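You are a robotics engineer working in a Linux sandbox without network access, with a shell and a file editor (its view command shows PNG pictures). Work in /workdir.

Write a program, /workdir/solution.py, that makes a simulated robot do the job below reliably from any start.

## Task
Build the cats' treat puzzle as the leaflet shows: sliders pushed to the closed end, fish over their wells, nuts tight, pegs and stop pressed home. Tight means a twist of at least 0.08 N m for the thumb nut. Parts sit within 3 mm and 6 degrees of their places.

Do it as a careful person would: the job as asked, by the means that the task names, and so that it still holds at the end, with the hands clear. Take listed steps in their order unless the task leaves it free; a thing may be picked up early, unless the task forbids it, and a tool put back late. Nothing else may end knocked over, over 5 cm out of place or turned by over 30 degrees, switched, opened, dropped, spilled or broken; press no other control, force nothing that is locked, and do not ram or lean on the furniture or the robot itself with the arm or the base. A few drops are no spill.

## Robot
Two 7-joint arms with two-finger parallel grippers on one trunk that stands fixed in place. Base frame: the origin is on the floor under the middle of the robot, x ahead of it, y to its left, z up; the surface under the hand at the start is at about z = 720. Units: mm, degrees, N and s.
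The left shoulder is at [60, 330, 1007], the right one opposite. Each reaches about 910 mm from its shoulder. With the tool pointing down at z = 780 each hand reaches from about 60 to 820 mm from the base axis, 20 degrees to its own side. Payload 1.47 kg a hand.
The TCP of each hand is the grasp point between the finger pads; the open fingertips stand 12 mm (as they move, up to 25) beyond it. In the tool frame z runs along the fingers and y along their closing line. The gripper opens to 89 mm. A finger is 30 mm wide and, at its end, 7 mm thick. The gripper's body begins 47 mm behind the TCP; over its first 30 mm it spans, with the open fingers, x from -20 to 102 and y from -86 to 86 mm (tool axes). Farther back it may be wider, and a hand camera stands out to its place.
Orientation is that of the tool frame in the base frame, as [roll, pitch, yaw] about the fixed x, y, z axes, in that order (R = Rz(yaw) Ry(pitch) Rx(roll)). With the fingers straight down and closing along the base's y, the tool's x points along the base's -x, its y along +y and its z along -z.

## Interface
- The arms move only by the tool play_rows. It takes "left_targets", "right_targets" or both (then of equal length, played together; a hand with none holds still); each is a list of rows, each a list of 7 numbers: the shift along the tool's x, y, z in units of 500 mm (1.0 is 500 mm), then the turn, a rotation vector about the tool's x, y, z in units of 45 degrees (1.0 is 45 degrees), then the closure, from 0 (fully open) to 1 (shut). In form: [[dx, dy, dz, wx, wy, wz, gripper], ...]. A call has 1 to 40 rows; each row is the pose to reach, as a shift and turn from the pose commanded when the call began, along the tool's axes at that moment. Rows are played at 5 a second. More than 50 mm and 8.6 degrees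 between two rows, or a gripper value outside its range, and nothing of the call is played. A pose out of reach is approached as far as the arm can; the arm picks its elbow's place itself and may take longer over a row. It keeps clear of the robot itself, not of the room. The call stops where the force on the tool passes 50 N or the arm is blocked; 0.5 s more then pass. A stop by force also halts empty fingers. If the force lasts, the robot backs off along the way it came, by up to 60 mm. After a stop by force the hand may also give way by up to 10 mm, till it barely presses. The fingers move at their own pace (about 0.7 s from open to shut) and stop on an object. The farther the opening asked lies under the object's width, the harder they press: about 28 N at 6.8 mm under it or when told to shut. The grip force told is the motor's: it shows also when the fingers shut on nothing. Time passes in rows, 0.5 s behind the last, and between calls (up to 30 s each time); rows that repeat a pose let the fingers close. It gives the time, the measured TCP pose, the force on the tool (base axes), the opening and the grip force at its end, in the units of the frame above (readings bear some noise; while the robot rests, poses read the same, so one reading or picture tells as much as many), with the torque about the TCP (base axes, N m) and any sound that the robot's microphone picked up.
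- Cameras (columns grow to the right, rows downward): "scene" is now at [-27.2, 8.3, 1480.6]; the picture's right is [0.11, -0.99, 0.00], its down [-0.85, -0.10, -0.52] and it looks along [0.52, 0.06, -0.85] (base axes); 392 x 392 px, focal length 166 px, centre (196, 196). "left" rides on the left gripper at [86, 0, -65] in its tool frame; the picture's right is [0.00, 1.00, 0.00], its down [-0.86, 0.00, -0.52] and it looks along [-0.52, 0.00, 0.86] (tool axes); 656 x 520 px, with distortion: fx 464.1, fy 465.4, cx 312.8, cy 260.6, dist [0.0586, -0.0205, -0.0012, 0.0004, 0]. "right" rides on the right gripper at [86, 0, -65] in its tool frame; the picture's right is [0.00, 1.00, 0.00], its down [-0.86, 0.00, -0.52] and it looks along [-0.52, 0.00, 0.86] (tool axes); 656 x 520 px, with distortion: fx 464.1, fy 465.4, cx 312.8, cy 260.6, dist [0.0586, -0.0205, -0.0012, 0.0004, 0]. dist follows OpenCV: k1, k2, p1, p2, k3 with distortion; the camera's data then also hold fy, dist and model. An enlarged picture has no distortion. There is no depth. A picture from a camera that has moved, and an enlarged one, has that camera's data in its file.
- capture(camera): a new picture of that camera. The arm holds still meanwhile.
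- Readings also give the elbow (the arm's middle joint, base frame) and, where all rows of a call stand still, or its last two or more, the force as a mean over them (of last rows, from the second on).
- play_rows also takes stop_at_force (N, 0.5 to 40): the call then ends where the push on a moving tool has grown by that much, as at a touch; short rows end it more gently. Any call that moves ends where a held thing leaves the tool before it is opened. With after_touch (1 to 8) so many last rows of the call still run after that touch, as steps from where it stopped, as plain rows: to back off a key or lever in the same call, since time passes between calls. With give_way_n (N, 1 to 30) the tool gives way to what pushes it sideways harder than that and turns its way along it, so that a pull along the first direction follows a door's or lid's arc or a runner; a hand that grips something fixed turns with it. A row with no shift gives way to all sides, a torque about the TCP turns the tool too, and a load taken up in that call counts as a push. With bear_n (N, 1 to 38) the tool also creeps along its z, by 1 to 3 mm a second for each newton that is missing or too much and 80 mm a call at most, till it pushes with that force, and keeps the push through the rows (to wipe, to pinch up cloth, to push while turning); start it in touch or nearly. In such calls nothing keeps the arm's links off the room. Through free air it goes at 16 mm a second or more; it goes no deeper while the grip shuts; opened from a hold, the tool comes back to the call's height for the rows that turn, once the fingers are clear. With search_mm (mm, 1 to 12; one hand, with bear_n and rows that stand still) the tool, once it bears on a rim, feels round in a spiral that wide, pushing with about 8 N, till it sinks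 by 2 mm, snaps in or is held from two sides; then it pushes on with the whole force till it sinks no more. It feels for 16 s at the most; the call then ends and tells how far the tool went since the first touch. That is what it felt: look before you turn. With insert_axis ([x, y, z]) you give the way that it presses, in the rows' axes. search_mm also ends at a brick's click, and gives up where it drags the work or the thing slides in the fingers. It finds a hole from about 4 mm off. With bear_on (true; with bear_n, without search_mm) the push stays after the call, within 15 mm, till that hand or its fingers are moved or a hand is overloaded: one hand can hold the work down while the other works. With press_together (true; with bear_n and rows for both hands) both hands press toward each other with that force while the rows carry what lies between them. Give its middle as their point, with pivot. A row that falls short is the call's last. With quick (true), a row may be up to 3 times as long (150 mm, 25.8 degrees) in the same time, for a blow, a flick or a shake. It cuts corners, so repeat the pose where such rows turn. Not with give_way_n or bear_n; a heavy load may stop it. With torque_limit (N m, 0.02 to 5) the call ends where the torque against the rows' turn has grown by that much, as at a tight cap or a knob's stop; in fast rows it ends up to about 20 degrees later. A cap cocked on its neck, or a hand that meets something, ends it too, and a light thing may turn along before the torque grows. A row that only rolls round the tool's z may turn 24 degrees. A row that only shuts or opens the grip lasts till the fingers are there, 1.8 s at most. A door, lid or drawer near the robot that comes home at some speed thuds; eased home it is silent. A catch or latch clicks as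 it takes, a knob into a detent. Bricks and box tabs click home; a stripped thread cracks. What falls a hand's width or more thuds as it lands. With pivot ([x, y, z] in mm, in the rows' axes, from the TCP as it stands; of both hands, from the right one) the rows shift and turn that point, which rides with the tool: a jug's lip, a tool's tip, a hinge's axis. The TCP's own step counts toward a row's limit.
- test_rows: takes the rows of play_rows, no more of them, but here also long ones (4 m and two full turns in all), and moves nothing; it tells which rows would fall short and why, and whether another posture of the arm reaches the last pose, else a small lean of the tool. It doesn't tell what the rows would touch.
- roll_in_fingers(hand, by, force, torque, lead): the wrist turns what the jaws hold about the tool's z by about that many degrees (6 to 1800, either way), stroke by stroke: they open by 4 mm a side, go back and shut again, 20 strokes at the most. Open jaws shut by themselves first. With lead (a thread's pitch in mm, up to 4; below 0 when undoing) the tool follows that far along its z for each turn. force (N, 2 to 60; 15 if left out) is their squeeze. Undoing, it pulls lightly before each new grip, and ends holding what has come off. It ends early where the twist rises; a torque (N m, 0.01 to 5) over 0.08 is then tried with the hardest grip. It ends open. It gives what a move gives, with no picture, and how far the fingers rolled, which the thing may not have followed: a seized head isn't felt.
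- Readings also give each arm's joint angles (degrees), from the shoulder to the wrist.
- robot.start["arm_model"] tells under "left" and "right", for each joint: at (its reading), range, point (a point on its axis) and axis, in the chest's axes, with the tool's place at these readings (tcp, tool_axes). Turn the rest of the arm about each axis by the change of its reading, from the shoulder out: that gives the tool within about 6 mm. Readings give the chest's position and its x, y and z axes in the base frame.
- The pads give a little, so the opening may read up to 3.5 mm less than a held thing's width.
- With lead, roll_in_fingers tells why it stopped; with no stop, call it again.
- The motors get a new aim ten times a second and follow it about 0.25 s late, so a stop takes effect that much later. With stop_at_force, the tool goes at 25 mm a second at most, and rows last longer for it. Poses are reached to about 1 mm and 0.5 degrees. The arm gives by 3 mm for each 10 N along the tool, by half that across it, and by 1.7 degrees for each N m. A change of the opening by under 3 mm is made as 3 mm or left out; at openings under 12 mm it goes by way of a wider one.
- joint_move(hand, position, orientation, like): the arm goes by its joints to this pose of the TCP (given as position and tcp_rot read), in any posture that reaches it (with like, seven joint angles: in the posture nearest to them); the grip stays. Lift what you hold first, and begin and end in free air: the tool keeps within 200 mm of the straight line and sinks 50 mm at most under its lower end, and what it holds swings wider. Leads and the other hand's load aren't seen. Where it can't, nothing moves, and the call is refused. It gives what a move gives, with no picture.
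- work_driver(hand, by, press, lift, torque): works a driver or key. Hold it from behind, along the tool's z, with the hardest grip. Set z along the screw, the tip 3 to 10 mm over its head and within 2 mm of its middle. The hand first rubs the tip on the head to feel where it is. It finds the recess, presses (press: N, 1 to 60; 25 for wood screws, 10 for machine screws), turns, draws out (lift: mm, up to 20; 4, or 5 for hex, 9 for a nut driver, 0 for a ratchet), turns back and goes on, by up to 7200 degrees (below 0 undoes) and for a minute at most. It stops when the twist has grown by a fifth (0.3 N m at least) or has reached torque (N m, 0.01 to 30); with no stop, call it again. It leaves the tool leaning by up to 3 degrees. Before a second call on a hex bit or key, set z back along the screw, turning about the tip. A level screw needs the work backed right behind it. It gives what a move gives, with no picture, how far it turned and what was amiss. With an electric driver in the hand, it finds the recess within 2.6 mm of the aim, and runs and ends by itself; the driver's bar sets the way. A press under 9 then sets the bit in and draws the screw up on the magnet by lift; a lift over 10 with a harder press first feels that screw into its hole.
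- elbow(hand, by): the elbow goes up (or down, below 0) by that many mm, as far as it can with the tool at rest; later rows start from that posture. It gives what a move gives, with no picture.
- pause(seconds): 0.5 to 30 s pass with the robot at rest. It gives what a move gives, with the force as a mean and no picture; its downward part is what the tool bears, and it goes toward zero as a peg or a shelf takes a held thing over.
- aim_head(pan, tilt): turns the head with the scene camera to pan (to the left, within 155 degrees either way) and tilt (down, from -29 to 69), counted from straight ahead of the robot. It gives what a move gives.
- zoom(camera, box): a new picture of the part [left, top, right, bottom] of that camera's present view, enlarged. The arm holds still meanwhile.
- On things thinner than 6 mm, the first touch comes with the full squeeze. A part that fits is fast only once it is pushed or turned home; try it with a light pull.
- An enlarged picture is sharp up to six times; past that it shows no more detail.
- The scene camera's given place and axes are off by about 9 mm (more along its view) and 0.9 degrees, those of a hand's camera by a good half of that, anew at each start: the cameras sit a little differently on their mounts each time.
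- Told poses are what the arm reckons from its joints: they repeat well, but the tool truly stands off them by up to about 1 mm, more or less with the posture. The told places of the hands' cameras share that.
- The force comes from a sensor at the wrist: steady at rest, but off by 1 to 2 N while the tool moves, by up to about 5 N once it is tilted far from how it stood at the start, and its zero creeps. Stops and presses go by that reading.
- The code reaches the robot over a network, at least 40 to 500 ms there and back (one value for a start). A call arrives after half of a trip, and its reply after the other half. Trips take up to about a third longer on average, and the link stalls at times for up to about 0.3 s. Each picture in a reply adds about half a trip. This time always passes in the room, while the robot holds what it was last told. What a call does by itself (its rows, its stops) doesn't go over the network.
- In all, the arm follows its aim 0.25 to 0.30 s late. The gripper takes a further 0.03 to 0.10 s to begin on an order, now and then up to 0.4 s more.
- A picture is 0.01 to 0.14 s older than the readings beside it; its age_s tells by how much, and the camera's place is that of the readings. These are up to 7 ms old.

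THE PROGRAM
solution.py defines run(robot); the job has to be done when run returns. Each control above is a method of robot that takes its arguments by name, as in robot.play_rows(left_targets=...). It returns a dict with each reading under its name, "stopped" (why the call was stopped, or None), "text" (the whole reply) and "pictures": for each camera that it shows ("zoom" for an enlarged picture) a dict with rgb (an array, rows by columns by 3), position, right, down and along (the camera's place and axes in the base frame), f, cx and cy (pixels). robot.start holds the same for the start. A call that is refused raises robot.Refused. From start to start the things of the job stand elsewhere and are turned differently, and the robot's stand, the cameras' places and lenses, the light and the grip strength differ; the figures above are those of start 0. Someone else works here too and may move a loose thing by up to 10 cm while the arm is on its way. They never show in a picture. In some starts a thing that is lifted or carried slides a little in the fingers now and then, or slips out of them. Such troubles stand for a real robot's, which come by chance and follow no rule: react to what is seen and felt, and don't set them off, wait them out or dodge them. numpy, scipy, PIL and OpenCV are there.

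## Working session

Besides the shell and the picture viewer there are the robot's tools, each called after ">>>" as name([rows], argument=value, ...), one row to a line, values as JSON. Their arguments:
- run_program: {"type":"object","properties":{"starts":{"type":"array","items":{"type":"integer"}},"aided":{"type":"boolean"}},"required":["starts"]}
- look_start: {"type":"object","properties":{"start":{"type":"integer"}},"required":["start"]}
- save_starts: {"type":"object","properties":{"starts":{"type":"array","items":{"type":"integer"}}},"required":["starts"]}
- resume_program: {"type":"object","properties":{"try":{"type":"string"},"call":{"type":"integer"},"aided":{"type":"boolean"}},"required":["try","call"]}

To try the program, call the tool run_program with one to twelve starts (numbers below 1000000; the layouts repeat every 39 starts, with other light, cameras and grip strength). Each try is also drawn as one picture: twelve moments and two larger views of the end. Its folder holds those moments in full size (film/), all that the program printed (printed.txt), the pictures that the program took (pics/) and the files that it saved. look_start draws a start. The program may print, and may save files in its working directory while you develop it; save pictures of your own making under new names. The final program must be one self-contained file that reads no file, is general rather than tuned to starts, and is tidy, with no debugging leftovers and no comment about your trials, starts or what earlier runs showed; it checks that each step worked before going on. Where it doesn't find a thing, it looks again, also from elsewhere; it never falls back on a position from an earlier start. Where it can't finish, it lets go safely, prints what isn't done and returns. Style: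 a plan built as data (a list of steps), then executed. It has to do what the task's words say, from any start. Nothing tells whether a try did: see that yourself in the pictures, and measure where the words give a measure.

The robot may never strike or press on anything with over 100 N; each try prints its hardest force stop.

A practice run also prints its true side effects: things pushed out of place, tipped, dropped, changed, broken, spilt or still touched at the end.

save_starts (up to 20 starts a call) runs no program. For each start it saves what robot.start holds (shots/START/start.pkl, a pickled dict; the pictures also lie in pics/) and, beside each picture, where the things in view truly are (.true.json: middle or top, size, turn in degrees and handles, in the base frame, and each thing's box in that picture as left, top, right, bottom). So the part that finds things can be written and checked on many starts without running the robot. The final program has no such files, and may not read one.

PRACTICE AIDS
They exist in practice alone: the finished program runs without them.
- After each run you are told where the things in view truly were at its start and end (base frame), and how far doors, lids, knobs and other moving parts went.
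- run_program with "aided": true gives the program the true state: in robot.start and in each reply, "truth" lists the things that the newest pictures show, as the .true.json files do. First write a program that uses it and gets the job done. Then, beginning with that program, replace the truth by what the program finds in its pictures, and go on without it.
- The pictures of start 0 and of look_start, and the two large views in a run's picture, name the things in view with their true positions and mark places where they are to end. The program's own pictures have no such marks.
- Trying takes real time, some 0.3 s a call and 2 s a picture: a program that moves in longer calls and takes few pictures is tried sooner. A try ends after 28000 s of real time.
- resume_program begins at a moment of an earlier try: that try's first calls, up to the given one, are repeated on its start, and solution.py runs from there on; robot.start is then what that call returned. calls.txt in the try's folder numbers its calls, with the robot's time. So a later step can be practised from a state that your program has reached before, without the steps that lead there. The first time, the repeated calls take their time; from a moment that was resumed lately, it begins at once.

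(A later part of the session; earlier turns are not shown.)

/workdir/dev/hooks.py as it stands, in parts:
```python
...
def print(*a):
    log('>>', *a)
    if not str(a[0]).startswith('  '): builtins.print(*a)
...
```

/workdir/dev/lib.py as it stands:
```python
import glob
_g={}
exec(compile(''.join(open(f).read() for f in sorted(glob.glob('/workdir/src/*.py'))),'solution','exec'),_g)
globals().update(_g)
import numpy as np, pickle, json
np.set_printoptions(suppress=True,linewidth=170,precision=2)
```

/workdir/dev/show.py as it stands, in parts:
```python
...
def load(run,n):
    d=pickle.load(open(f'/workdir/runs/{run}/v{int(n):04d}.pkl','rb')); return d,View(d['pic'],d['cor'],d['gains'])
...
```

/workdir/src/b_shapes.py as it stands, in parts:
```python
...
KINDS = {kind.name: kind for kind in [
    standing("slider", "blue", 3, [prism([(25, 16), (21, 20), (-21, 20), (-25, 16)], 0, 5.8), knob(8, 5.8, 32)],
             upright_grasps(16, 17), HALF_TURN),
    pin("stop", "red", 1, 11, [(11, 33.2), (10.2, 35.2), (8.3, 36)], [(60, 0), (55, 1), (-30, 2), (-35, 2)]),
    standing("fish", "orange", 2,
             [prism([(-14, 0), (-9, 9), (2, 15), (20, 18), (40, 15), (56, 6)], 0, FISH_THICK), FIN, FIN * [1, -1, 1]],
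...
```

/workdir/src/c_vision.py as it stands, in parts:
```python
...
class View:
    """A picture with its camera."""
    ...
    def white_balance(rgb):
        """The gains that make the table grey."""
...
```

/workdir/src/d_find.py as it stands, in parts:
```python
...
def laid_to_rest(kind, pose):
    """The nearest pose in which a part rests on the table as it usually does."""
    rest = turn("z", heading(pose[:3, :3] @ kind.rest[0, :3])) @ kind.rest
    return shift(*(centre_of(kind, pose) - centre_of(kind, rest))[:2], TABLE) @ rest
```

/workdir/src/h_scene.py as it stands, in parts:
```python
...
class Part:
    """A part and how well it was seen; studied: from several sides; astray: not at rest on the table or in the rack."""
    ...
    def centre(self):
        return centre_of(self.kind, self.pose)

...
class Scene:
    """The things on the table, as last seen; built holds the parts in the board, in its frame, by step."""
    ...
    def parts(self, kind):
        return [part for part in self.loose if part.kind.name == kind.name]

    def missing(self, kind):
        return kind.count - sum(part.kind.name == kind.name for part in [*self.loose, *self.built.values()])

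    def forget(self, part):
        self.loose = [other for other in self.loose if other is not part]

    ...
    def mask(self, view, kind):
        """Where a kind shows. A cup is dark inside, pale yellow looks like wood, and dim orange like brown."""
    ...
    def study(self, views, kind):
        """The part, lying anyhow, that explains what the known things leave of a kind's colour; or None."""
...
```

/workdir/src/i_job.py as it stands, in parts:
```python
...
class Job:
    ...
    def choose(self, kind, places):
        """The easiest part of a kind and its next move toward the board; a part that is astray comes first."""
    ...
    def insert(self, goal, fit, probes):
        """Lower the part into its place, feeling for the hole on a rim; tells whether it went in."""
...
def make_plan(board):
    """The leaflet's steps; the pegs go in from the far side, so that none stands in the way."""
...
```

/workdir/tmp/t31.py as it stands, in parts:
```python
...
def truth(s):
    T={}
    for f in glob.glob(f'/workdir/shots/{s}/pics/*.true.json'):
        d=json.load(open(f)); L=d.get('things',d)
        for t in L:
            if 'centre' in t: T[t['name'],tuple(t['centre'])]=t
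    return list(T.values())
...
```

>>> run_program(starts=[135,137,138,141,142,143,144,146,147,148,149,150], aided=true)

```text
start 135: the program ran to its end; ended at 173 s after 98 calls; force stops 0; side effects: none; picture: runs/025_start135/film.png
truly, at the start (base frame, mm): puzzle board middle [554.0, 52.0, 744.0], turned -90.0 degrees; blue slider middle [380.0, -150.0, 736.0], turned -109.0 degrees; blue slider middle [485.0, -151.0, 736.0], turned -94.0 degrees; blue slider middle [548.0, -164.0, 736.0], turned -99.0 degrees; teal cup middle [595.0, 483.0, 747.0], turned -161.0 degrees; cup lid middle [382.0, 396.0, 733.0], turned -87.0 degrees; yellow cup middle [460.0, 463.0, 741.0], turned -37.0 degrees; cup lid middle [428.0, 295.0, 733.0], turned -124.0 degrees; pink cup middle [396.0, 198.0, 736.0], turned 12.0 degrees; cup lid middle [599.0, 337.0, 733.0], turned -81.0 degrees; orange fish middle [418.0, -265.0, 725.0], turned 81.0 degrees; orange fish middle [549.0, -335.0, 725.0], turned -93.0 degrees; green peg middle [566.0, -420.0, 728.0], turned -4.0 degrees; green peg middle [744.0, -448.0, 728.0], turned 57.0 degrees; green peg middle [657.0, -186.0, 728.0], turned 48.0 degrees; green peg middle [871.0, -304.0, 728.0], turned -71.0 degrees
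truly, at the end (base frame, mm): puzzle board middle [554.0, 52.0, 744.0], turned -90.0 degrees; blue slider middle [380.0, -150.0, 736.0], turned -109.0 degrees; blue slider middle [485.0, -151.0, 736.0], turned -94.0 degrees; blue slider middle [548.0, -164.0, 736.0], turned -99.0 degrees; teal cup middle [595.0, 483.0, 747.0], turned -161.0 degrees; cup lid middle [382.0, 396.0, 733.0], turned -87.0 degrees; yellow cup middle [460.0, 463.0, 741.0], turned -37.0 degrees; cup lid middle [428.0, 295.0, 733.0], turned -124.0 degrees; pink cup middle [396.0, 198.0, 736.0], turned 12.0 degrees; cup lid middle [599.0, 337.0, 733.0], turned -81.0 degrees; orange fish middle [418.0, -265.0, 725.0], turned 81.0 degrees; orange fish middle [549.0, -335.0, 725.0], turned -93.0 degrees; thumb nut middle [642.0, 264.0, 728.0], turned -167.0 degrees
The puzzle is built.
sim 173 real 653

start 137: the program ran to its end; ended at 80 s after 42 calls; force stops 0; side effects: none; picture: runs/025_start137/film.png
truly, at the start (base frame, mm): puzzle board middle [530.0, 166.0, 744.0], turned -85.0 degrees; blue slider middle [396.0, -71.0, 736.0], turned -71.0 degrees; blue slider middle [464.0, -73.0, 736.0], turned -82.0 degrees; blue slider middle [673.0, -81.0, 736.0], turned -66.0 degrees; teal cup middle [429.0, 385.0, 747.0], turned -141.0 degrees; cup lid middle [400.0, 480.0, 733.0], turned -105.0 degrees; yellow cup middle [642.0, 493.0, 741.0], turned 104.0 degrees; cup lid middle [495.0, 472.0, 733.0], turned -96.0 degrees; pink cup middle [752.0, 451.0, 736.0], turned -62.0 degrees; cup lid middle [587.0, 410.0, 733.0], turned -77.0 degrees; orange fish middle [407.0, -243.0, 725.0], turned -14.0 degrees; orange fish middle [525.0, -159.0, 725.0],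 turned -86.0 degrees; green peg middle [680.0, -358.0, 728.0], turned 45.0 degrees; green peg middle [534.0, -320.0, 728.0], turned -39.0 degrees; green peg middle [842.0, -208.0, 728.0], turned -177.0 degrees; green peg middle [729.0, -163.0, 728.0], turned 124.0 degrees
truly, at the end (base frame, mm): puzzle board middle [530.0, 166.0, 744.0], turned -85.0 degrees; blue slider middle [396.0, -71.0, 736.0], turned -71.0 degrees; blue slider middle [464.0, -73.0, 736.0], turned -82.0 degrees; blue slider middle [673.0, -81.0, 736.0], turned -66.0 degrees; teal cup middle [429.0, 385.0, 747.0], turned -141.0 degrees; cup lid middle [400.0, 480.0, 733.0], turned -105.0 degrees; yellow cup middle [642.0, 493.0, 741.0], turned 104.0 degrees; cup lid middle [495.0, 472.0, 733.0], turned -96.0 degrees; pink cup middle [752.0, 451.0, 736.0], turned -62.0 degrees; cup lid middle [587.0, 410.0, 733.0], turned -77.0 degrees; orange fish middle [407.0, -243.0, 725.0], turned -14.0 degrees; orange fish middle [525.0, -159.0, 725.0], turned -86.0 degrees
The puzzle is built.
sim 80 real 285

start 138: the program ran to its end; ended at 92 s after 40 calls; force stops 0; side effects: none; picture: runs/025_start138/film.png
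truly, at the start (base frame, mm): puzzle board middle [567.0, -40.0, 744.0], turned -89.0 degrees; blue slider middle [385.0, -157.0, 736.0], turned -98.0 degrees; blue slider middle [440.0, -295.0, 736.0], turned -111.0 degrees; blue slider middle [510.0, -254.0, 736.0], turned -99.0 degrees; teal cup middle [395.0, -11.0, 747.0], turned -14.0 degrees; cup lid middle [498.0, 331.0, 733.0], turned -112.0 degrees; yellow cup middle [408.0, 156.0, 741.0], turned -155.0 degrees; cup lid middle [410.0, 278.0, 733.0], turned -91.0 degrees; pink cup middle [708.0, 346.0, 736.0], turned 43.0 degrees; cup lid middle [549.0, 208.0, 733.0], turned -71.0 degrees; orange fish middle [406.0, -424.0, 725.0], turned 80.0 degrees; orange fish middle [542.0, -392.0, 725.0], turned -104.0 degrees; green peg middle [828.0, -367.0, 728.0], turned -122.0 degrees; green peg middle [737.0, -184.0, 728.0], turned 117.0 degrees; green peg middle [881.0, -264.0, 728.0], turned -99.0 degrees; green peg middle [830.0, -263.0, 728.0], turned 143.0 degrees
truly, at the end (base frame, mm): puzzle board middle [567.0, -40.0, 744.0], turned -89.0 degrees; blue slider middle [385.0, -157.0, 736.0], turned -98.0 degrees; blue slider middle [440.0, -295.0, 736.0], turned -111.0 degrees; blue slider middle [510.0, -254.0, 736.0], turned -99.0 degrees; teal cup middle [395.0, -11.0, 747.0], turned -14.0 degrees; cup lid middle [498.0, 331.0, 733.0], turned -112.0 degrees; yellow cup middle [408.0, 156.0, 741.0], turned -155.0 degrees; cup lid middle [410.0, 278.0, 733.0], turned -91.0 degrees; pink cup middle [708.0, 346.0, 736.0], turned 43.0 degrees; cup lid middle [549.0, 208.0, 733.0], turned -71.0 degrees; orange fish middle [406.0, -424.0, 725.0], turned 80.0 degrees; orange fish middle [542.0,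 -392.0, 725.0], turned -104.0 degrees; thumb nut middle [661.0, 191.0, 728.0], turned 1.0 degrees
The puzzle is built.
sim 92 real 335

start 141: the program ran to its end; ended at 87 s after 40 calls; force stops 0; side effects: none; picture: runs/025_start141/film.png
truly, at the start (base frame, mm): puzzle board middle [620.0, 0.0, 744.0], turned -90.0 degrees; blue slider middle [436.0, -219.0, 736.0], turned -72.0 degrees; blue slider middle [539.0, -266.0, 736.0], turned -62.0 degrees; blue slider middle [616.0, -207.0, 736.0], turned -88.0 degrees; teal cup middle [735.0, 232.0, 747.0], turned -108.0 degrees; cup lid middle [449.0, 233.0, 733.0], turned -87.0 degrees; yellow cup middle [593.0, 389.0, 741.0], turned -36.0 degrees; cup lid middle [519.0, 313.0, 733.0], turned -79.0 degrees; pink cup middle [460.0, -117.0, 736.0], turned -86.0 degrees; cup lid middle [597.0, 219.0, 733.0], turned -102.0 degrees; orange fish middle [446.0, -313.0, 725.0], turned -58.0 degrees; orange fish middle [529.0, -386.0, 725.0], turned -84.0 degrees; green peg middle [873.0, -321.0, 728.0], turned -97.0 degrees; green peg middle [793.0, -401.0, 728.0], turned -6.0 degrees; green peg middle [774.0, -322.0, 728.0], turned 132.0 degrees; green peg middle [764.0, -197.0, 728.0], turned 78.0 degrees
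truly, at the end (base frame, mm): puzzle board middle [620.0, 0.0, 744.0], turned -90.0 degrees; blue slider middle [436.0, -219.0, 736.0], turned -72.0 degrees; blue slider middle [539.0, -266.0, 736.0], turned -62.0 degrees; blue slider middle [616.0, -207.0, 736.0], turned -88.0 degrees; teal cup middle [735.0, 232.0, 747.0], turned -108.0 degrees; cup lid middle [449.0, 233.0, 733.0], turned -87.0 degrees; yellow cup middle [593.0, 389.0, 741.0], turned -36.0 degrees; cup lid middle [519.0, 313.0, 733.0], turned -79.0 degrees; pink cup middle [460.0, -117.0, 736.0], turned -86.0 degrees; cup lid middle [597.0, 219.0, 733.0], turned -102.0 degrees; orange fish middle [446.0, -313.0, 725.0], turned -58.0 degrees; orange fish middle [529.0, -386.0, 725.0], turned -84.0 degrees
The puzzle is built.
sim 87 real 315

start 142: the program ran to its end; ended at 469 s after 191 calls; force stops 0; side effects: none; picture: runs/025_start142/film.png
truly, at the start (base frame, mm): puzzle board middle [512.0, 61.0, 744.0], turned -88.0 degrees; blue slider middle [351.0, -61.0, 736.0], turned -86.0 degrees; blue slider middle [387.0, -150.0, 736.0], turned -69.0 degrees; blue slider middle [478.0, -174.0, 736.0], turned -57.0 degrees; teal cup middle [346.0, 26.0, 747.0], turned -17.0 degrees; cup lid middle [343.0, 356.0, 733.0], turned -88.0 degrees; yellow cup middle [415.0, 294.0, 741.0], turned -177.0 degrees; cup lid middle [343.0, 225.0, 733.0], turned -118.0 degrees; pink cup middle [444.0, 498.0, 736.0], turned 177.0 degrees; cup lid middle [504.0, 348.0, 733.0], turned -58.0 degrees; orange fish middle [365.0, -335.0, 725.0], turned 108.0 degrees; orange fish middle [472.0, -290.0, 725.0], turned -93.0 degrees; green peg middle [811.0, -301.0, 728.0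], turned -105.0 degrees; green peg middle [599.0, -168.0, 728.0], turned -133.0 degrees; green peg middle [670.0, -139.0, 728.0], turned 130.0 degrees; green peg middle [668.0, -400.0, 728.0], turned -66.0 degrees
truly, at the end (base frame, mm): puzzle board middle [512.0, 61.0, 744.0], turned -88.0 degrees; blue slider middle [351.0, -61.0, 736.0], turned -86.0 degrees; blue slider middle [387.0, -150.0, 736.0], turned -69.0 degrees; blue slider middle [478.0, -174.0, 736.0], turned -57.0 degrees; teal cup middle [346.0, 26.0, 747.0], turned -17.0 degrees; cup lid middle [343.0, 356.0, 733.0], turned -88.0 degrees; yellow cup middle [415.0, 294.0, 741.0], turned -177.0 degrees; cup lid middle [343.0, 225.0, 733.0], turned -118.0 degrees; pink cup middle [444.0, 498.0, 736.0], turned 177.0 degrees; cup lid middle [504.0, 348.0, 733.0], turned -58.0 degrees; orange fish middle [365.0, -335.0, 725.0], turned 108.0 degrees; orange fish middle [472.0, -290.0, 725.0], turned -93.0 degrees
The puzzle is built.
sim 469 real 1791

start 143: the program ran to its end; ended at 133 s after 57 calls; force stops 0; side effects: none; picture: runs/025_start143/film.png
truly, at the start (base frame, mm): puzzle board middle [461.0, 126.0, 744.0], turned -89.0 degrees; blue slider middle [426.0, -129.0, 736.0], turned -92.0 degrees; blue slider middle [503.0, -104.0, 736.0], turned -100.0 degrees; blue slider middle [587.0, -136.0, 736.0], turned -32.0 degrees; teal cup middle [695.0, 303.0, 747.0], turned 3.0 degrees; cup lid middle [405.0, 377.0, 733.0], turned -92.0 degrees; yellow cup middle [408.0, 505.0, 741.0], turned 124.0 degrees; cup lid middle [496.0, 366.0, 733.0], turned -66.0 degrees; pink cup middle [556.0, 485.0, 736.0], turned -61.0 degrees; cup lid middle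 [706.0, 424.0, 733.0], turned -140.0 degrees; orange fish middle [397.0, -195.0, 725.0], turned 175.0 degrees; orange fish middle [504.0, -257.0, 725.0], turned -116.0 degrees; green peg middle [628.0, -363.0, 728.0], turned -176.0 degrees; green peg middle [722.0, 20.0, 728.0], turned 31.0 degrees; green peg middle [767.0, -129.0, 728.0], turned 115.0 degrees; green peg middle [741.0, -60.0, 728.0], turned -82.0 degrees
truly, at the end (base frame, mm): puzzle board middle [461.0, 126.0, 744.0], turned -89.0 degrees; blue slider middle [426.0, -129.0, 736.0], turned -92.0 degrees; blue slider middle [503.0, -104.0, 736.0], turned -100.0 degrees; blue slider middle [587.0, -136.0, 736.0], turned -32.0 degrees; teal cup middle [695.0, 303.0, 747.0], turned 3.0 degrees; cup lid middle [405.0, 377.0, 733.0], turned -92.0 degrees; yellow cup middle [408.0, 505.0, 741.0], turned 124.0 degrees; cup lid middle [496.0, 366.0, 733.0], turned -66.0 degrees; pink cup middle [556.0, 485.0, 736.0], turned -61.0 degrees; orange fish middle [397.0, -195.0, 725.0], turned 175.0 degrees; orange fish middle [504.0, -257.0, 725.0], turned -116.0 degrees; thumb nut middle [661.0, 180.0, 728.0], turned 51.0 degrees
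The puzzle is built.
sim 133 real 487

start 144: the program ran to its end; ended at 99 s after 42 calls; force stops 0; side effects: none; picture: runs/025_start144/film.png
truly, at the start (base frame, mm): puzzle board middle [562.0, 35.0, 744.0], turned -88.0 degrees; blue slider middle [386.0, -165.0, 736.0], turned -77.0 degrees; blue slider middle [496.0, -227.0, 736.0], turned -81.0 degrees; blue slider middle [575.0, -181.0, 736.0], turned -88.0 degrees; teal cup middle [581.0, 465.0, 747.0], turned 103.0 degrees; cup lid middle [410.0, 389.0, 733.0], turned -113.0 degrees; yellow cup middle [511.0, 266.0, 741.0], turned 72.0 degrees; cup lid middle [392.0, 275.0, 733.0], turned -72.0 degrees; pink cup middle [394.0, 123.0, 736.0], turned 164.0 degrees; cup lid middle [702.0, 349.0, 733.0], turned -110.0 degrees; orange fish middle [394.0, -292.0, 725.0], turned -157.0 degrees; orange fish middle [481.0, -337.0, 725.0], turned -100.0 degrees; green peg middle [753.0, -351.0, 728.0], turned 136.0 degrees; green peg middle [746.0, -67.0, 728.0], turned -56.0 degrees; thumb nut middle [715.0, 209.0, 728.0], turned -20.0 degrees; thumb nut middle [720.0, 55.0, 728.0], turned 63.0 degrees
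truly, at the end (base frame, mm): puzzle board middle [562.0, 35.0, 744.0], turned -88.0 degrees; blue slider middle [386.0, -165.0, 736.0], turned -77.0 degrees; blue slider middle [496.0, -227.0, 736.0], turned -81.0 degrees; blue slider middle [575.0, -181.0, 736.0], turned -88.0 degrees; teal cup middle [581.0, 465.0, 747.0], turned 103.0 degrees; cup lid middle [410.0, 389.0, 733.0], turned -113.0 degrees; yellow cup middle [511.0, 266.0, 741.0], turned 72.0 degrees; cup lid middle [392.0, 275.0, 733.0], turned -72.0 degrees; pink cup middle [394.0, 123.0, 736.0], turned 164.0 degrees; cup lid middle [702.0, 349.0, 733.0], turned -110.0 degrees; orange fish middle [394.0, -292.0, 725.0], turned -157.0 degrees; orange fish middle [481.0, -337.0, 725.0], turned -100.0 degrees
The puzzle is built.
sim 99 real 361

start 146: the program ran to its end; ended at 78 s after 39 calls; force stops 0; side effects: none; picture: runs/025_start146/film.png
truly, at the start (base frame, mm): puzzle board middle [421.0, 41.0, 744.0], turned -8.0 degrees; blue slider middle [303.0, -264.0, 736.0], turned -88.0 degrees; blue slider middle [389.0, -252.0, 736.0], turned -118.0 degrees; blue slider middle [338.0, -141.0, 736.0], turned -79.0 degrees; teal cup middle [318.0, 231.0, 747.0], turned -56.0 degrees; cup lid middle [290.0, 334.0, 733.0], turned -83.0 degrees; yellow cup middle [407.0, 486.0, 741.0], turned 163.0 degrees; cup lid middle [397.0, 318.0, 733.0], turned -111.0 degrees; pink cup middle [573.0, 349.0, 736.0], turned 123.0 degrees; cup lid middle [463.0, 241.0, 733.0], turned -103.0 degrees; orange fish middle [249.0, -166.0, 725.0], turned -93.0 degrees; orange fish middle [293.0, -372.0, 725.0], turned -87.0 degrees; green peg middle [513.0, -240.0, 728.0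], turned -38.0 degrees; green peg middle [678.0, -190.0, 728.0], turned 168.0 degrees; green peg middle [594.0, -245.0, 728.0], turned -103.0 degrees; green peg middle [590.0, -327.0, 728.0], turned -82.0 degrees
truly, at the end (base frame, mm): puzzle board middle [421.0, 41.0, 744.0], turned -8.0 degrees; blue slider middle [303.0, -264.0, 736.0], turned -88.0 degrees; blue slider middle [389.0, -252.0, 736.0], turned -118.0 degrees; blue slider middle [338.0, -141.0, 736.0], turned -79.0 degrees; teal cup middle [318.0, 231.0, 747.0], turned -56.0 degrees; cup lid middle [290.0, 334.0, 733.0], turned -83.0 degrees; yellow cup middle [407.0, 486.0, 741.0], turned 163.0 degrees; cup lid middle [397.0, 318.0, 733.0], turned -111.0 degrees; pink cup middle [573.0, 349.0, 736.0], turned 123.0 degrees; cup lid middle [463.0, 241.0, 733.0], turned -103.0 degrees; orange fish middle [249.0, -166.0, 725.0], turned -93.0 degrees; orange fish middle [293.0, -372.0, 725.0], turned -87.0 degrees; thumb nut middle [624.0, 154.0, 728.0], turned -154.0 degrees; thumb nut middle [549.0, 269.0, 728.0], turned -43.0 degrees; peg rack middle [530.0, -355.0, 727.0], turned -90.0 degrees
The puzzle is built.
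sim 78 real 277

start 147: the program ran to its end; ended at 82 s after 38 calls; force stops 0; side effects: none; picture: runs/025_start147/film.png
truly, at the start (base frame, mm): puzzle board middle [564.0, 30.0, 744.0], turned -89.0 degrees; blue slider middle [377.0, -144.0, 736.0], turned -102.0 degrees; blue slider middle [478.0, -186.0, 736.0], turned -114.0 degrees; blue slider middle [586.0, -179.0, 736.0], turned -93.0 degrees; teal cup middle [393.0, 48.0, 747.0], turned 39.0 degrees; cup lid middle [427.0, 406.0, 733.0], turned -75.0 degrees; yellow cup middle [393.0, 249.0, 741.0], turned -141.0 degrees; cup lid middle [555.0, 278.0, 733.0], turned 178.0 degrees; pink cup middle [584.0, 452.0, 736.0], turned 45.0 degrees; cup lid middle [753.0, 279.0, 733.0], turned 22.0 degrees; orange fish middle [409.0, -398.0, 725.0], turned -71.0 degrees; orange fish middle [507.0, -380.0, 725.0], turned -36.0 degrees; green peg middle [742.0, -214.0, 728.0], turned 139.0 degrees; green peg middle [704.0, -373.0, 728.0], turned 27.0 degrees; green peg middle [718.0, -103.0, 728.0], turned 16.0 degrees; green peg middle [674.0, -181.0, 728.0], turned -116.0 degrees
truly, at the end (base frame, mm): puzzle board middle [564.0, 30.0, 744.0], turned -89.0 degrees; blue slider middle [377.0, -144.0, 736.0], turned -102.0 degrees; blue slider middle [478.0, -186.0, 736.0], turned -114.0 degrees; blue slider middle [586.0, -179.0, 736.0], turned -93.0 degrees; teal cup middle [393.0, 48.0, 747.0], turned 39.0 degrees; cup lid middle [427.0, 406.0, 733.0], turned -75.0 degrees; yellow cup middle [393.0, 249.0, 741.0], turned -141.0 degrees; cup lid middle [555.0, 278.0, 733.0], turned 178.0 degrees; pink cup middle [584.0, 452.0, 736.0], turned 45.0 degrees; orange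 fish middle [409.0, -398.0, 725.0], turned -71.0 degrees; orange fish middle [507.0, -380.0, 725.0], turned -36.0 degrees; thumb nut middle [668.0, 268.0, 728.0], turned -90.0 degrees
The puzzle is built.
sim 82 real 298

start 148: the program ran to its end; ended at 79 s after 40 calls; force stops 0; side effects: none; picture: runs/025_start148/film.png
truly, at the start (base frame, mm): puzzle board middle [533.0, 83.0, 744.0], turned 88.0 degrees; blue slider middle [382.0, -147.0, 736.0], turned -77.0 degrees; blue slider middle [495.0, -170.0, 736.0], turned -79.0 degrees; blue slider middle [581.0, -129.0, 736.0], turned -102.0 degrees; teal cup middle [376.0, 307.0, 747.0], turned 116.0 degrees; cup lid middle [474.0, 308.0, 733.0], turned -40.0 degrees; yellow cup middle [657.0, 504.0, 741.0], turned -151.0 degrees; cup lid middle [585.0, 316.0, 733.0], turned -61.0 degrees; pink cup middle [499.0, 542.0, 736.0], turned -176.0 degrees; cup lid middle [678.0, 416.0, 733.0], turned -94.0 degrees; orange fish middle [407.0, -314.0, 725.0], turned 42.0 degrees; orange fish middle [509.0, -268.0, 725.0], turned 47.0 degrees; green peg middle [800.0, -198.0, 728.0], turned 125.0 degrees; green peg middle [734.0, -213.0, 728.0], turned -3.0 degrees; green peg middle [670.0, -145.0, 728.0], turned -4.0 degrees; green peg middle [698.0, -59.0, 728.0], turned -144.0 degrees
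truly, at the end (base frame, mm): puzzle board middle [533.0, 83.0, 744.0], turned 88.0 degrees; blue slider middle [382.0, -147.0, 736.0], turned -77.0 degrees; blue slider middle [495.0, -170.0, 736.0], turned -79.0 degrees; blue slider middle [581.0, -129.0, 736.0], turned -102.0 degrees; teal cup middle [376.0, 307.0, 747.0], turned 116.0 degrees; cup lid middle [474.0, 308.0, 733.0], turned -40.0 degrees; yellow cup middle [657.0, 504.0, 741.0], turned -151.0 degrees; cup lid middle [585.0, 316.0, 733.0], turned -61.0 degrees; pink cup middle [499.0, 542.0, 736.0], turned -176.0 degrees; cup lid middle [678.0, 416.0, 733.0], turned -94.0 degrees; orange fish middle [407.0, -314.0, 725.0], turned 42.0 degrees; orange fish middle [509.0, -268.0, 725.0], turned 47.0 degrees; thumb nut middle [651.0, 335.0, 728.0], turned -163.0 degrees
The puzzle is built.
sim 79 real 297

start 149: the program ran to its end; ended at 98 s after 41 calls; force stops 0; side effects: none; picture: runs/025_start149/film.png
truly, at the start (base frame, mm): puzzle board middle [540.0, 98.0, 744.0], turned -88.0 degrees; blue slider middle [396.0, -140.0, 736.0], turned -50.0 degrees; blue slider middle [495.0, -124.0, 736.0], turned -112.0 degrees; blue slider middle [599.0, -156.0, 736.0], turned -16.0 degrees; teal cup middle [529.0, 490.0, 747.0], turned -43.0 degrees; cup lid middle [410.0, 357.0, 733.0], turned -110.0 degrees; yellow cup middle [728.0, 284.0, 741.0], turned 9.0 degrees; cup lid middle [491.0, 360.0, 733.0], turned -105.0 degrees; pink cup middle [352.0, 206.0, 736.0], turned -31.0 degrees; cup lid middle [611.0, 319.0, 733.0], turned -64.0 degrees; orange fish middle [356.0, -23.0, 725.0], turned 96.0 degrees; orange fish middle [461.0, -290.0, 725.0], turned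 -71.0 degrees; green peg middle [811.0, -292.0, 728.0], turned 67.0 degrees; green peg middle [697.0, -191.0, 728.0], turned -78.0 degrees; green peg middle [701.0, -259.0, 728.0], turned 108.0 degrees; green peg middle [637.0, -483.0, 728.0], turned 89.0 degrees
truly, at the end (base frame, mm): puzzle board middle [540.0, 98.0, 744.0], turned -88.0 degrees; blue slider middle [396.0, -140.0, 736.0], turned -50.0 degrees; blue slider middle [495.0, -124.0, 736.0], turned -112.0 degrees; blue slider middle [599.0, -156.0, 736.0], turned -16.0 degrees; teal cup middle [529.0, 490.0, 747.0], turned -43.0 degrees; cup lid middle [410.0, 357.0, 733.0], turned -110.0 degrees; yellow cup middle [728.0, 284.0, 741.0], turned 9.0 degrees; cup lid middle [491.0, 360.0, 733.0], turned -105.0 degrees; pink cup middle [352.0, 206.0, 736.0], turned -31.0 degrees; cup lid middle [611.0, 319.0, 733.0], turned -64.0 degrees; orange fish middle [356.0, -23.0, 725.0], turned 96.0 degrees; orange fish middle [461.0, -290.0, 725.0], turned -71.0 degrees
The puzzle is built.
sim 98 real 343

start 150: the program ran to its end; ended at 83 s after 39 calls; force stops 0; side effects: none; picture: runs/025_start150/film.png
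truly, at the start (base frame, mm): puzzle board middle [481.0, 49.0, 744.0], turned 176.0 degrees; blue slider middle [331.0, -120.0, 736.0], turned -104.0 degrees; blue slider middle [443.0, -166.0, 736.0], turned -91.0 degrees; blue slider middle [504.0, -130.0, 736.0], turned -87.0 degrees; teal cup middle [574.0, 500.0, 747.0], turned -85.0 degrees; cup lid middle [455.0, 480.0, 733.0], turned -117.0 degrees; yellow cup middle [371.0, 316.0, 741.0], turned 29.0 degrees; cup lid middle [477.0, 321.0, 733.0], turned -81.0 degrees; pink cup middle [612.0, 241.0, 736.0], turned 47.0 degrees; cup lid middle [626.0, 324.0, 733.0], turned -102.0 degrees; orange fish middle [353.0, -226.0, 725.0], turned -167.0 degrees; orange fish middle [451.0, -255.0, 725.0], turned -88.0 degrees; green peg middle [706.0, -329.0, 728.0], turned 27.0 degrees; green peg middle [772.0, -123.0, 728.0], turned 166.0 degrees; green peg middle [561.0, -134.0, 728.0], turned 55.0 degrees; green peg middle [615.0, -117.0, 728.0], turned -72.0 degrees
truly, at the end (base frame, mm): puzzle board middle [481.0, 49.0, 744.0], turned 176.0 degrees; blue slider middle [331.0, -120.0, 736.0], turned -104.0 degrees; blue slider middle [443.0, -166.0, 736.0], turned -91.0 degrees; blue slider middle [504.0, -130.0, 736.0], turned -87.0 degrees; teal cup middle [574.0, 500.0, 747.0], turned -85.0 degrees; cup lid middle [455.0, 480.0, 733.0], turned -117.0 degrees; yellow cup middle [371.0, 316.0, 741.0], turned 29.0 degrees; cup lid middle [477.0, 321.0, 733.0], turned -81.0 degrees; pink cup middle [612.0, 241.0, 736.0], turned 47.0 degrees; cup lid middle [626.0, 324.0, 733.0], turned -102.0 degrees; orange fish middle [353.0, -226.0, 725.0], turned -167.0 degrees; orange fish middle [451.0, -255.0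, 725.0], turned -88.0 degrees; green peg middle [468.0, -345.0, 728.0], turned 168.0 degrees; thumb nut middle [600.0, 443.0, 728.0], turned 94.0 degrees
The puzzle is built.
sim 83 real 310
```

```bash
cd /workdir && cat > tmp/t56.py <<'EOF'
"survey vs truth, then a dry run of the plan"
import sys,glob,time; sys.path.insert(0,'/workdir/dev')
from show import *
NAMES={'blue slider':'slider','cup lid':'lid','orange fish':'fish','green peg':'peg','thumb nut':'nut','peg rack':'rack'}
class H:
    def __init__(s,side): s.side=side
class Dry(Job):
    def __init__(s,scene): s.scene=scene; s.hand=H('right'); s.failed=[]; s.doubtful=[]
    def search(s,*a): pass
for run in sys.argv[1:]:
    sc=pickle.load(open(f'/workdir/runs/{run}/scene.pkl','rb')); truth={}
    for f in sorted(glob.glob(f'/workdir/runs/{run}/v*.pkl')):
        for t in pickle.load(open(f,'rb'))['truth'] or []:
            truth[(t['name'],tuple(np.round(t['centre'])))]=t
    s=Scene(); s.board,s.leaflet,s.bare,s.inland=sc['board'],sc['leaflet'],sc['bare'],sc['inland']
    s.loose=[Part(KINDS[k],p,q,st,a) for k,p,q,st,a in sc['loose']]
    notes=[]
    for (n,c),t in truth.items():
        k=NAMES.get(n,'stop' if 'stop' in n else n)
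        if k not in KINDS: continue
        ps=s.parts(KINDS[k]); p=min(ps,key=lambda p:np.linalg.norm(p.centre()-c),default=None)
        if p is None or np.linalg.norm(p.centre()-c)>4: notes.append((k,[int(x) for x in c],None if p is None else (round(float(np.linalg.norm(p.centre()-c))),round(float(p.quality),2))))
    print(run,'missing',{k.name:s.missing(k) for k in KINDS.values() if s.missing(k)},'off',notes,'astray',[p.kind.name for p in s.loose if p.astray])
    j=Dry(s); out=[]
    for st in make_plan(s.board):
        if st.kind is None: continue
        seq=''
        try:
            for _ in range(8):
                part,mv=j.choose(st.kind,st.places); j.hand.side=mv.side; seq+=mv.target[0]+'%.0f'%mv.cost; s.forget(part)
                if mv.target=='board': s.built[st.words]=Part(st.kind,st.places[-1]); break
                s.loose.append(Part(st.kind,laid_to_rest(st.kind,mv.goal) if mv.target=='anyhow' else mv.goal))
            else: seq+='!!'
        except Trouble as e: seq+=' !!'+str(e)
        out.append(st.kind.name[:2]+':'+seq)
    print('   ',' '.join(out),flush=True)
EOF
export OPENBLAS_NUM_THREADS=1; (python tmp/t56.py 025_start135 025_start137 025_start138 025_start141 025_start142 025_start143 > tmp/o1.txt 2>&1 &); timeout 560 python tmp/t56.py 025_start144 025_start146 025_start147 025_start148 025_start149 025_start150 > tmp/o2.txt 2>&1; sleep 15; cat tmp/o1.txt tmp/o2.txt
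```

```text
025_start135 missing {'fish': 1} off [('fish', [418, -265, 725], (148, 0.46))] astray []
    sl:b0 sl:b0 sl:b1 st:t16r6b0 fi:b13 fi: !!no fish was found nu:b4 nu:b4 pe:b4 pe:b3 pe:t9b2 pe:t7b2 pe:t14b2 pe:t8b2 te:b1 ye:b1 pi:b1 li:b1 li:b1 li:b3
025_start137 missing {} off [] astray []
    sl:b2 sl:b0 sl:b2 st:t16r6b0 fi:b3 fi:b2 nu:b2 nu:b4 pe:b2 pe:b1 pe:b4 pe:b2 pe:b4 pe:t8b2 te:b2 ye:b1 pi:b1 li:b0 li:b0 li:b1
025_start138 missing {} off [] astray []
    sl:b0 sl:b1 sl:b1 st:r9b0 fi:b3 fi:b7 nu:b5 nu:b3 pe:b4 pe:b2 pe:b3 pe:t14b2 pe:t8b2 pe:a10b2 te:b1 ye:b1 pi:b2 li:b0 li:b1 li:b1
025_start141 missing {} off [] astray []
    sl:b0 sl:b0 sl:b1 st:t13r6b0 fi:b4 fi:b2 nu:b4 nu:t11b3 pe:b3 pe:b1 pe:t11b2 pe:t9b2 pe:t13b2 pe:t9b2 te:b1 ye:b1 pi:b2 li:b1 li:b1 li:b3
025_start142 missing {'slider': 3, 'nut': 2, 'peg': 4, 'teal cup': 1, 'yellow cup': 1, 'pink cup': 1, 'lid': 3} off [('slider', [351, -61, 736], None), ('slider', [387, -150, 736], None), ('slider', [478, -174, 736], None), ('teal cup', [346, 26, 747], None), ('lid', [343, 356, 733], None), ('yellow cup', [415, 294, 741], None), ('lid', [343, 225, 733], None), ('pink cup', [444, 498, 736], None), ('lid', [504, 348, 733], None), ('peg', [599, -168, 728], (242, 0.76)), ('peg', [670, -139, 728], (216, 0.89)), ('peg', [587, -135, 728], (277, 0.76)), ('peg', [670, 31, 728], (362, 0.89))] astray []
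    sl: !!no slider was found sl: !!no slider was found sl: !!no slider was found st:r7b0 fi:b2 fi:b5 nu: !!no nut was found nu: !!no nut was found pe:b1 pe:t13b2 pe: !!no peg was found pe: !!no peg was found pe: !!no peg was found pe: !!no peg was found te: !!no teal cup was found ye: !!no yellow cup was found pi: !!no pink cup was found li: !!no lid was found li: !!no lid was found li: !!no lid was found
025_start143 missing {} off [] astray []
    sl:b0 sl:b0 sl:b1 st:t16r6b0 fi:b3 fi:b2 nu:b5 nu:b4 pe:b4 pe:b3 pe:t9b2 pe:t8b2 pe:t14b2 pe:t25b3 te:b0 ye:b1 pi:b1 li:b0 li:b2 li:b0
025_start144 missing {} off [] astray []
    sl:b0 sl:b0 sl:b1 st:t12r7b0 fi:b3 fi:b3 nu:b5 nu:b6 pe:b2 pe:b2 pe:t11b3 pe:t9b2 pe:t11b2 pe:t17b2 te:b1 ye:b1 pi:b1 li:b0 li:b2 li:b3
025_start146 missing {} off [] astray []
    sl:b1 sl:b1 sl:b1 st:t15r7b1 fi:b4 fi:b4 nu:b5 nu:b4 pe:b2 pe:b2 pe:b2 pe:b3 pe:b3 pe:t17b3 te:b0 ye:b3 pi:b1 li:b2 li:b3 li:b0
025_start147 missing {} off [] astray []
    sl:b0 sl:b1 sl:b0 st:r8b0 fi:b2 fi:b3 nu:b4 nu:b2 pe:b2 pe:b3 pe:t13b2 pe:b9 pe:t9b2 pe: !!no peg is in reach te:b1 ye:b2 pi:b2 li:b0 li:b0 li:b1
025_start148 missing {} off [] astray []
    sl:b1 sl:b0 sl:b0 st:t16r9b4 fi:b2 fi:b3 nu:b5 nu:b2 pe:b2 pe:t9b1 pe:t14b1 pe:t7b1 pe:t14b2 pe:t7b1 te:b1 ye:b2 pi:b1 li:b0 li:b0 li:b0
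025_start149 missing {} off [] astray []
    sl:b0 sl:b1 sl:b1 st:t15r7b0 fi:b3 fi:b3 nu:b3 nu:t11b4 pe:b3 pe:b2 pe:b5 pe:t9b2 pe:t11b3 pe:t14b2 te:b1 ye:b1 pi:b2 li:b1 li:b0 li:b2
025_start150 missing {} off [] astray []
    sl:b2 sl:b1 sl:b1 st:r7b0 fi:b3 fi:b2 nu:b4 nu:t12b4 pe:b4 pe:b3 pe:b4 pe:t11b4 pe:t15b3 pe:t9b3 te:b0 ye:b3 pi:b1 li:b0 li:b0 li:b1
```

```bash
cd /workdir && for s in 135 142 143; do echo "## $s"; grep -E "study|>>|REFUSED|join" runs/025_start$s/log.txt | cut -c1-210 | grep -v "study.*none" | grep -v join; grep -c "study.*none" runs/025_start$s/log.txt; done
```

```text
## 135
>> The puzzle is built.
18
## 142
  study peg [42] [ 599.5 -168.   727.7] tilt 91 astray False q [0.89, 0.89, 0.68, 0.89] board [231.6  79.5   7.7] true [([599.0, -168.0, 728.0], 91), ([587.0, -135.0, 728.0], 91)]
  study peg [45, 48, 51, 54] [ 598.3 -168.5  727.7] tilt 91 astray False q [0.96, 0.96, 0.74, 0.96] board [232.   78.4   7.7] true [([599.0, -168.0, 728.0], 91), ([587.0, -135.0, 728.0], 91)]
  study slider [57] [ 475.6 -177.8  750.9] tilt 20 astray True q [0.21, 0.05, 0.71, 0.9] board [236.9 -44.6  30.9] true [([478.0, -174.0, 736.0], 0)]
  study peg [57] [ 660.3 -149.4  770.4] tilt 62 astray True q [0.34, 0.33, 0.69, 0.69] board [215.2 141.   50.4] true []
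  study nut [87] [ 764.4 -201.9  798.2] tilt 73 astray True q [0.13, 0.2, 0.6, 0.0] board [271.4 243.2  78.2] true []
  study slider [105] [ 453.7 -203.4  791.4] tilt 47 astray True q [0.29, 0.21, 0.48, 0.07] board [261.7 -67.4  71.4] true []
  study peg [120] [ 670.9 -153.   754.7] tilt 77 astray True q [0.77, 0.72, 0.53, 0.71] board [219.2 151.4  34.7] true [([670.0, -139.0, 728.0], 91)]
  study slider [135] [ 462.7 -207.6  773.6] tilt 144 astray True q [0.15, 0.14, 0.69, 0.03] board [266.3 -58.6  53.6] true []
  study peg [135] [ 563.6 -178.   777.5] tilt 37 astray True q [0.26, 0.23, 0.47, 0.01] board [240.3  43.3  57.5] true []
>> The puzzle is built.
125
## 143
  study peg [42] [ 762.7 -130.6  736.1] tilt 108 astray True q [0.45, 0.41, 0.45, 0.45] board [261.5 297.7  16.1] true [([767.0, -129.0, 728.0], 91)]
  study peg [45, 48, 51, 54] [ 766.2 -129.5  727.7] tilt 91 astray False q [0.56, 0.39, 0.52, 0.52] board [260.5 301.2   7.7] true [([767.0, -129.0, 728.0], 91)]
>> The puzzle is built.
1
```

```bash
cd /workdir && ls runs/025_start142/v*.pkl | head -12 | sed -e 's/.*v0*//; s/.pkl//' | tr '\n' ' '; echo; ls runs/025_start135/v*.pkl | head -12 | sed -e 's/.*v0*//; s/.pkl//' | tr '\n' ' '; cat > tmp/t57.py <<'EOF'
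import sys,glob; sys.path.insert(0,'/workdir/dev')
from show import *
run=sys.argv[1]; col=sys.argv[2]
fs=sorted(glob.glob(f'/workdir/runs/{run}/v*.pkl')); L=[load(run,f[-8:-4]) for f in fs[:10]]
ims=[]
for i in map(int,sys.argv[3:]):
    d,v=L[i]; im=v.rgb.clip(0,255).astype('u1'); m=im.copy(); m[v.mask(col)]=(255,0,255); ims.append(cv2.resize(np.vstack([im,m]),None,fx=.5,fy=.5,interpolation=cv2.INTER_AREA)); print(d['gains'],View.white_balance(cv2.GaussianBlur(d['pic']['rgb'].astype('f4'),(0,0),.7)))
cv2.imwrite('/workdir/tmp/s1.png',np.hstack(ims)[...,::-1])
EOF
OPENBLAS_NUM_THREADS=1 python tmp/t57.py 025_start142 grey 3 4 8 9
```

```text
5 8 12 15 18 24 27 30 33 36 39 42 
6 9 12 15 18 25 28 31 34 37 40 43 [1. 1. 1.] [1. 1. 1.]
[1. 1. 1.] [1. 1. 1.]
[1.02 1.   1.06] [1.03 1.   1.07]
[1.02 1.   1.06] [1.02 1.   1.05]
```

View /workdir/tmp/s1.png

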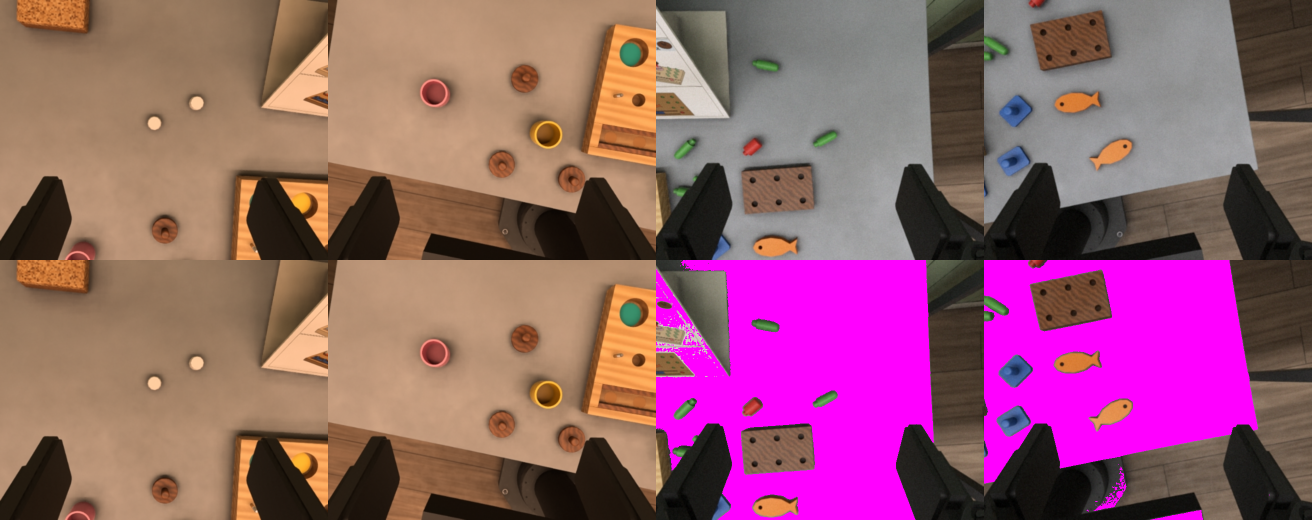

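```bash
cd /workdir && ls shots | tr '\n' ' '; ls shots/1 shots/1/pics; OPENBLAS_NUM_THREADS=1 python tmp/t57.py 025_start135 orange 7 8 9
```

```text
0 1 10 11 12 13 14 15 16 17 18 19 2 20 21 22 23 24 25 26 27 28 29 3 30 31 32 33 34 35 36 37 38 4 5 6 7 8 9 shots/1:
pics
start.pkl

shots/1/pics:
000_left.json
000_left.png
000_left.true.json
000_right.json
000_right.png
000_right.true.json
000_scene.json
000_scene.png
000_scene.true.json
[0.93 1.   1.12] [0.92 1.   1.12]
[0.93 1.   1.12] [0.93 1.   1.13]
[0.93 1.   1.12] [0.91 1.   1.13]
```

View /workdir/tmp/s1.png

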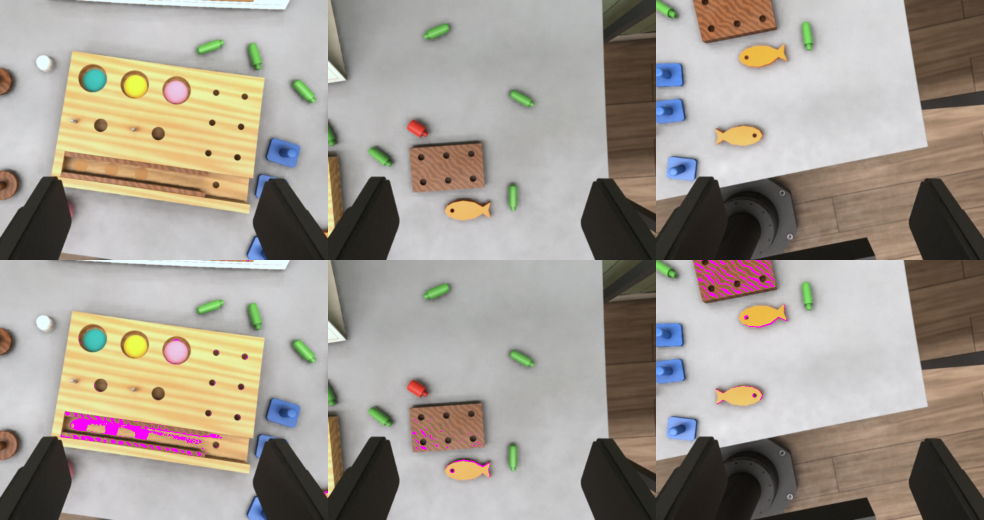

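>>> save_starts(starts=[135,142,200,201,202,203,204,205,206,207,208,209,210,211,212,213,214,215,216,217])

```text
shots/135: start.pkl, pics/000_scene.true.json, pics/000_right.true.json, pics/000_left.true.json
shots/142: start.pkl, pics/000_scene.true.json, pics/000_right.true.json, pics/000_left.true.json
shots/200: start.pkl, pics/000_scene.true.json, pics/000_right.true.json, pics/000_left.true.json
shots/201: start.pkl, pics/000_scene.true.json, pics/000_right.true.json, pics/000_left.true.json
shots/202: start.pkl, pics/000_scene.true.json, pics/000_right.true.json, pics/000_left.true.json
shots/203: start.pkl, pics/000_scene.true.json, pics/000_right.true.json, pics/000_left.true.json
shots/204: start.pkl, pics/000_scene.true.json, pics/000_right.true.json, pics/000_left.true.json
shots/205: start.pkl, pics/000_scene.true.json, pics/000_right.true.json, pics/000_left.true.json
shots/206: start.pkl, pics/000_scene.true.json, pics/000_right.true.json, pics/000_left.true.json
shots/207: start.pkl, pics/000_scene.true.json, pics/000_right.true.json, pics/000_left.true.json
shots/208: start.pkl, pics/000_scene.true.json, pics/000_right.true.json, pics/000_left.true.json
shots/209: start.pkl, pics/000_scene.true.json, pics/000_right.true.json, pics/000_left.true.json
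shots/210: start.pkl, pics/000_scene.true.json, pics/000_right.true.json, pics/000_left.true.json
shots/211: start.pkl, pics/000_scene.true.json, pics/000_right.true.json, pics/000_left.true.json
shots/212: start.pkl, pics/000_scene.true.json, pics/000_right.true.json, pics/000_left.true.json
shots/213: start.pkl, pics/000_scene.true.json, pics/000_right.true.json, pics/000_left.true.json
shots/214: start.pkl, pics/000_scene.true.json, pics/000_right.true.json, pics/000_left.true.json
shots/215: start.pkl, pics/000_scene.true.json, pics/000_right.true.json, pics/000_left.true.json
shots/216: start.pkl, pics/000_scene.true.json, pics/000_right.true.json, pics/000_left.true.json
shots/217: start.pkl, pics/000_scene.true.json, pics/000_right.true.json, pics/000_left.true.json
```

>>> save_starts(starts=[218,219,220,221,222,223,224,225,226,227,228,229,230,231,232,233,234,235,236,237])

```text
shots/218: start.pkl, pics/000_scene.true.json, pics/000_right.true.json, pics/000_left.true.json
shots/219: start.pkl, pics/000_scene.true.json, pics/000_right.true.json, pics/000_left.true.json
shots/220: start.pkl, pics/000_scene.true.json, pics/000_right.true.json, pics/000_left.true.json
shots/221: start.pkl, pics/000_scene.true.json, pics/000_right.true.json, pics/000_left.true.json
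shots/222: start.pkl, pics/000_scene.true.json, pics/000_right.true.json, pics/000_left.true.json
shots/223: start.pkl, pics/000_scene.true.json, pics/000_right.true.json, pics/000_left.true.json
shots/224: start.pkl, pics/000_scene.true.json, pics/000_right.true.json, pics/000_left.true.json
shots/225: start.pkl, pics/000_scene.true.json, pics/000_right.true.json, pics/000_left.true.json
shots/226: start.pkl, pics/000_scene.true.json, pics/000_right.true.json, pics/000_left.true.json
shots/227: start.pkl, pics/000_scene.true.json, pics/000_right.true.json, pics/000_left.true.json
shots/228: start.pkl, pics/000_scene.true.json, pics/000_right.true.json, pics/000_left.true.json
shots/229: start.pkl, pics/000_scene.true.json, pics/000_right.true.json, pics/000_left.true.json
shots/230: start.pkl, pics/000_scene.true.json, pics/000_right.true.json, pics/000_left.true.json
shots/231: start.pkl, pics/000_scene.true.json, pics/000_right.true.json, pics/000_left.true.json
shots/232: start.pkl, pics/000_scene.true.json, pics/000_right.true.json, pics/000_left.true.json
shots/233: start.pkl, pics/000_scene.true.json, pics/000_right.true.json, pics/000_left.true.json
shots/234: start.pkl, pics/000_scene.true.json, pics/000_right.true.json, pics/000_left.true.json
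shots/235: start.pkl, pics/000_scene.true.json, pics/000_right.true.json, pics/000_left.true.json
shots/236: start.pkl, pics/000_scene.true.json, pics/000_right.true.json, pics/000_left.true.json
shots/237: start.pkl, pics/000_scene.true.json, pics/000_right.true.json, pics/000_left.true.json
```

>>> save_starts(starts=[238,239,240,241,242,243,244,245,246,247,248,249,250,251,252,253,254,255,256,257])

```text
shots/238: start.pkl, pics/000_scene.true.json, pics/000_right.true.json, pics/000_left.true.json
shots/239: start.pkl, pics/000_scene.true.json, pics/000_right.true.json, pics/000_left.true.json
shots/240: start.pkl, pics/000_scene.true.json, pics/000_right.true.json, pics/000_left.true.json
shots/241: start.pkl, pics/000_scene.true.json, pics/000_right.true.json, pics/000_left.true.json
shots/242: start.pkl, pics/000_scene.true.json, pics/000_right.true.json, pics/000_left.true.json
shots/243: start.pkl, pics/000_scene.true.json, pics/000_right.true.json, pics/000_left.true.json
shots/244: start.pkl, pics/000_scene.true.json, pics/000_right.true.json, pics/000_left.true.json
shots/245: start.pkl, pics/000_scene.true.json, pics/000_right.true.json, pics/000_left.true.json
shots/246: start.pkl, pics/000_scene.true.json, pics/000_right.true.json, pics/000_left.true.json
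shots/247: start.pkl, pics/000_scene.true.json, pics/000_right.true.json, pics/000_left.true.json
shots/248: start.pkl, pics/000_scene.true.json, pics/000_right.true.json, pics/000_left.true.json
shots/249: start.pkl, pics/000_scene.true.json, pics/000_right.true.json, pics/000_left.true.json
shots/250: start.pkl, pics/000_scene.true.json, pics/000_right.true.json, pics/000_left.true.json
shots/251: start.pkl, pics/000_scene.true.json, pics/000_right.true.json, pics/000_left.true.json
shots/252: start.pkl, pics/000_scene.true.json, pics/000_right.true.json, pics/000_left.true.json
shots/253: start.pkl, pics/000_scene.true.json, pics/000_right.true.json, pics/000_left.true.json
shots/254: start.pkl, pics/000_scene.true.json, pics/000_right.true.json, pics/000_left.true.json
shots/255: start.pkl, pics/000_scene.true.json, pics/000_right.true.json, pics/000_left.true.json
shots/256: start.pkl, pics/000_scene.true.json, pics/000_right.true.json, pics/000_left.true.json
shots/257: start.pkl, pics/000_scene.true.json, pics/000_right.true.json, pics/000_left.true.json
```

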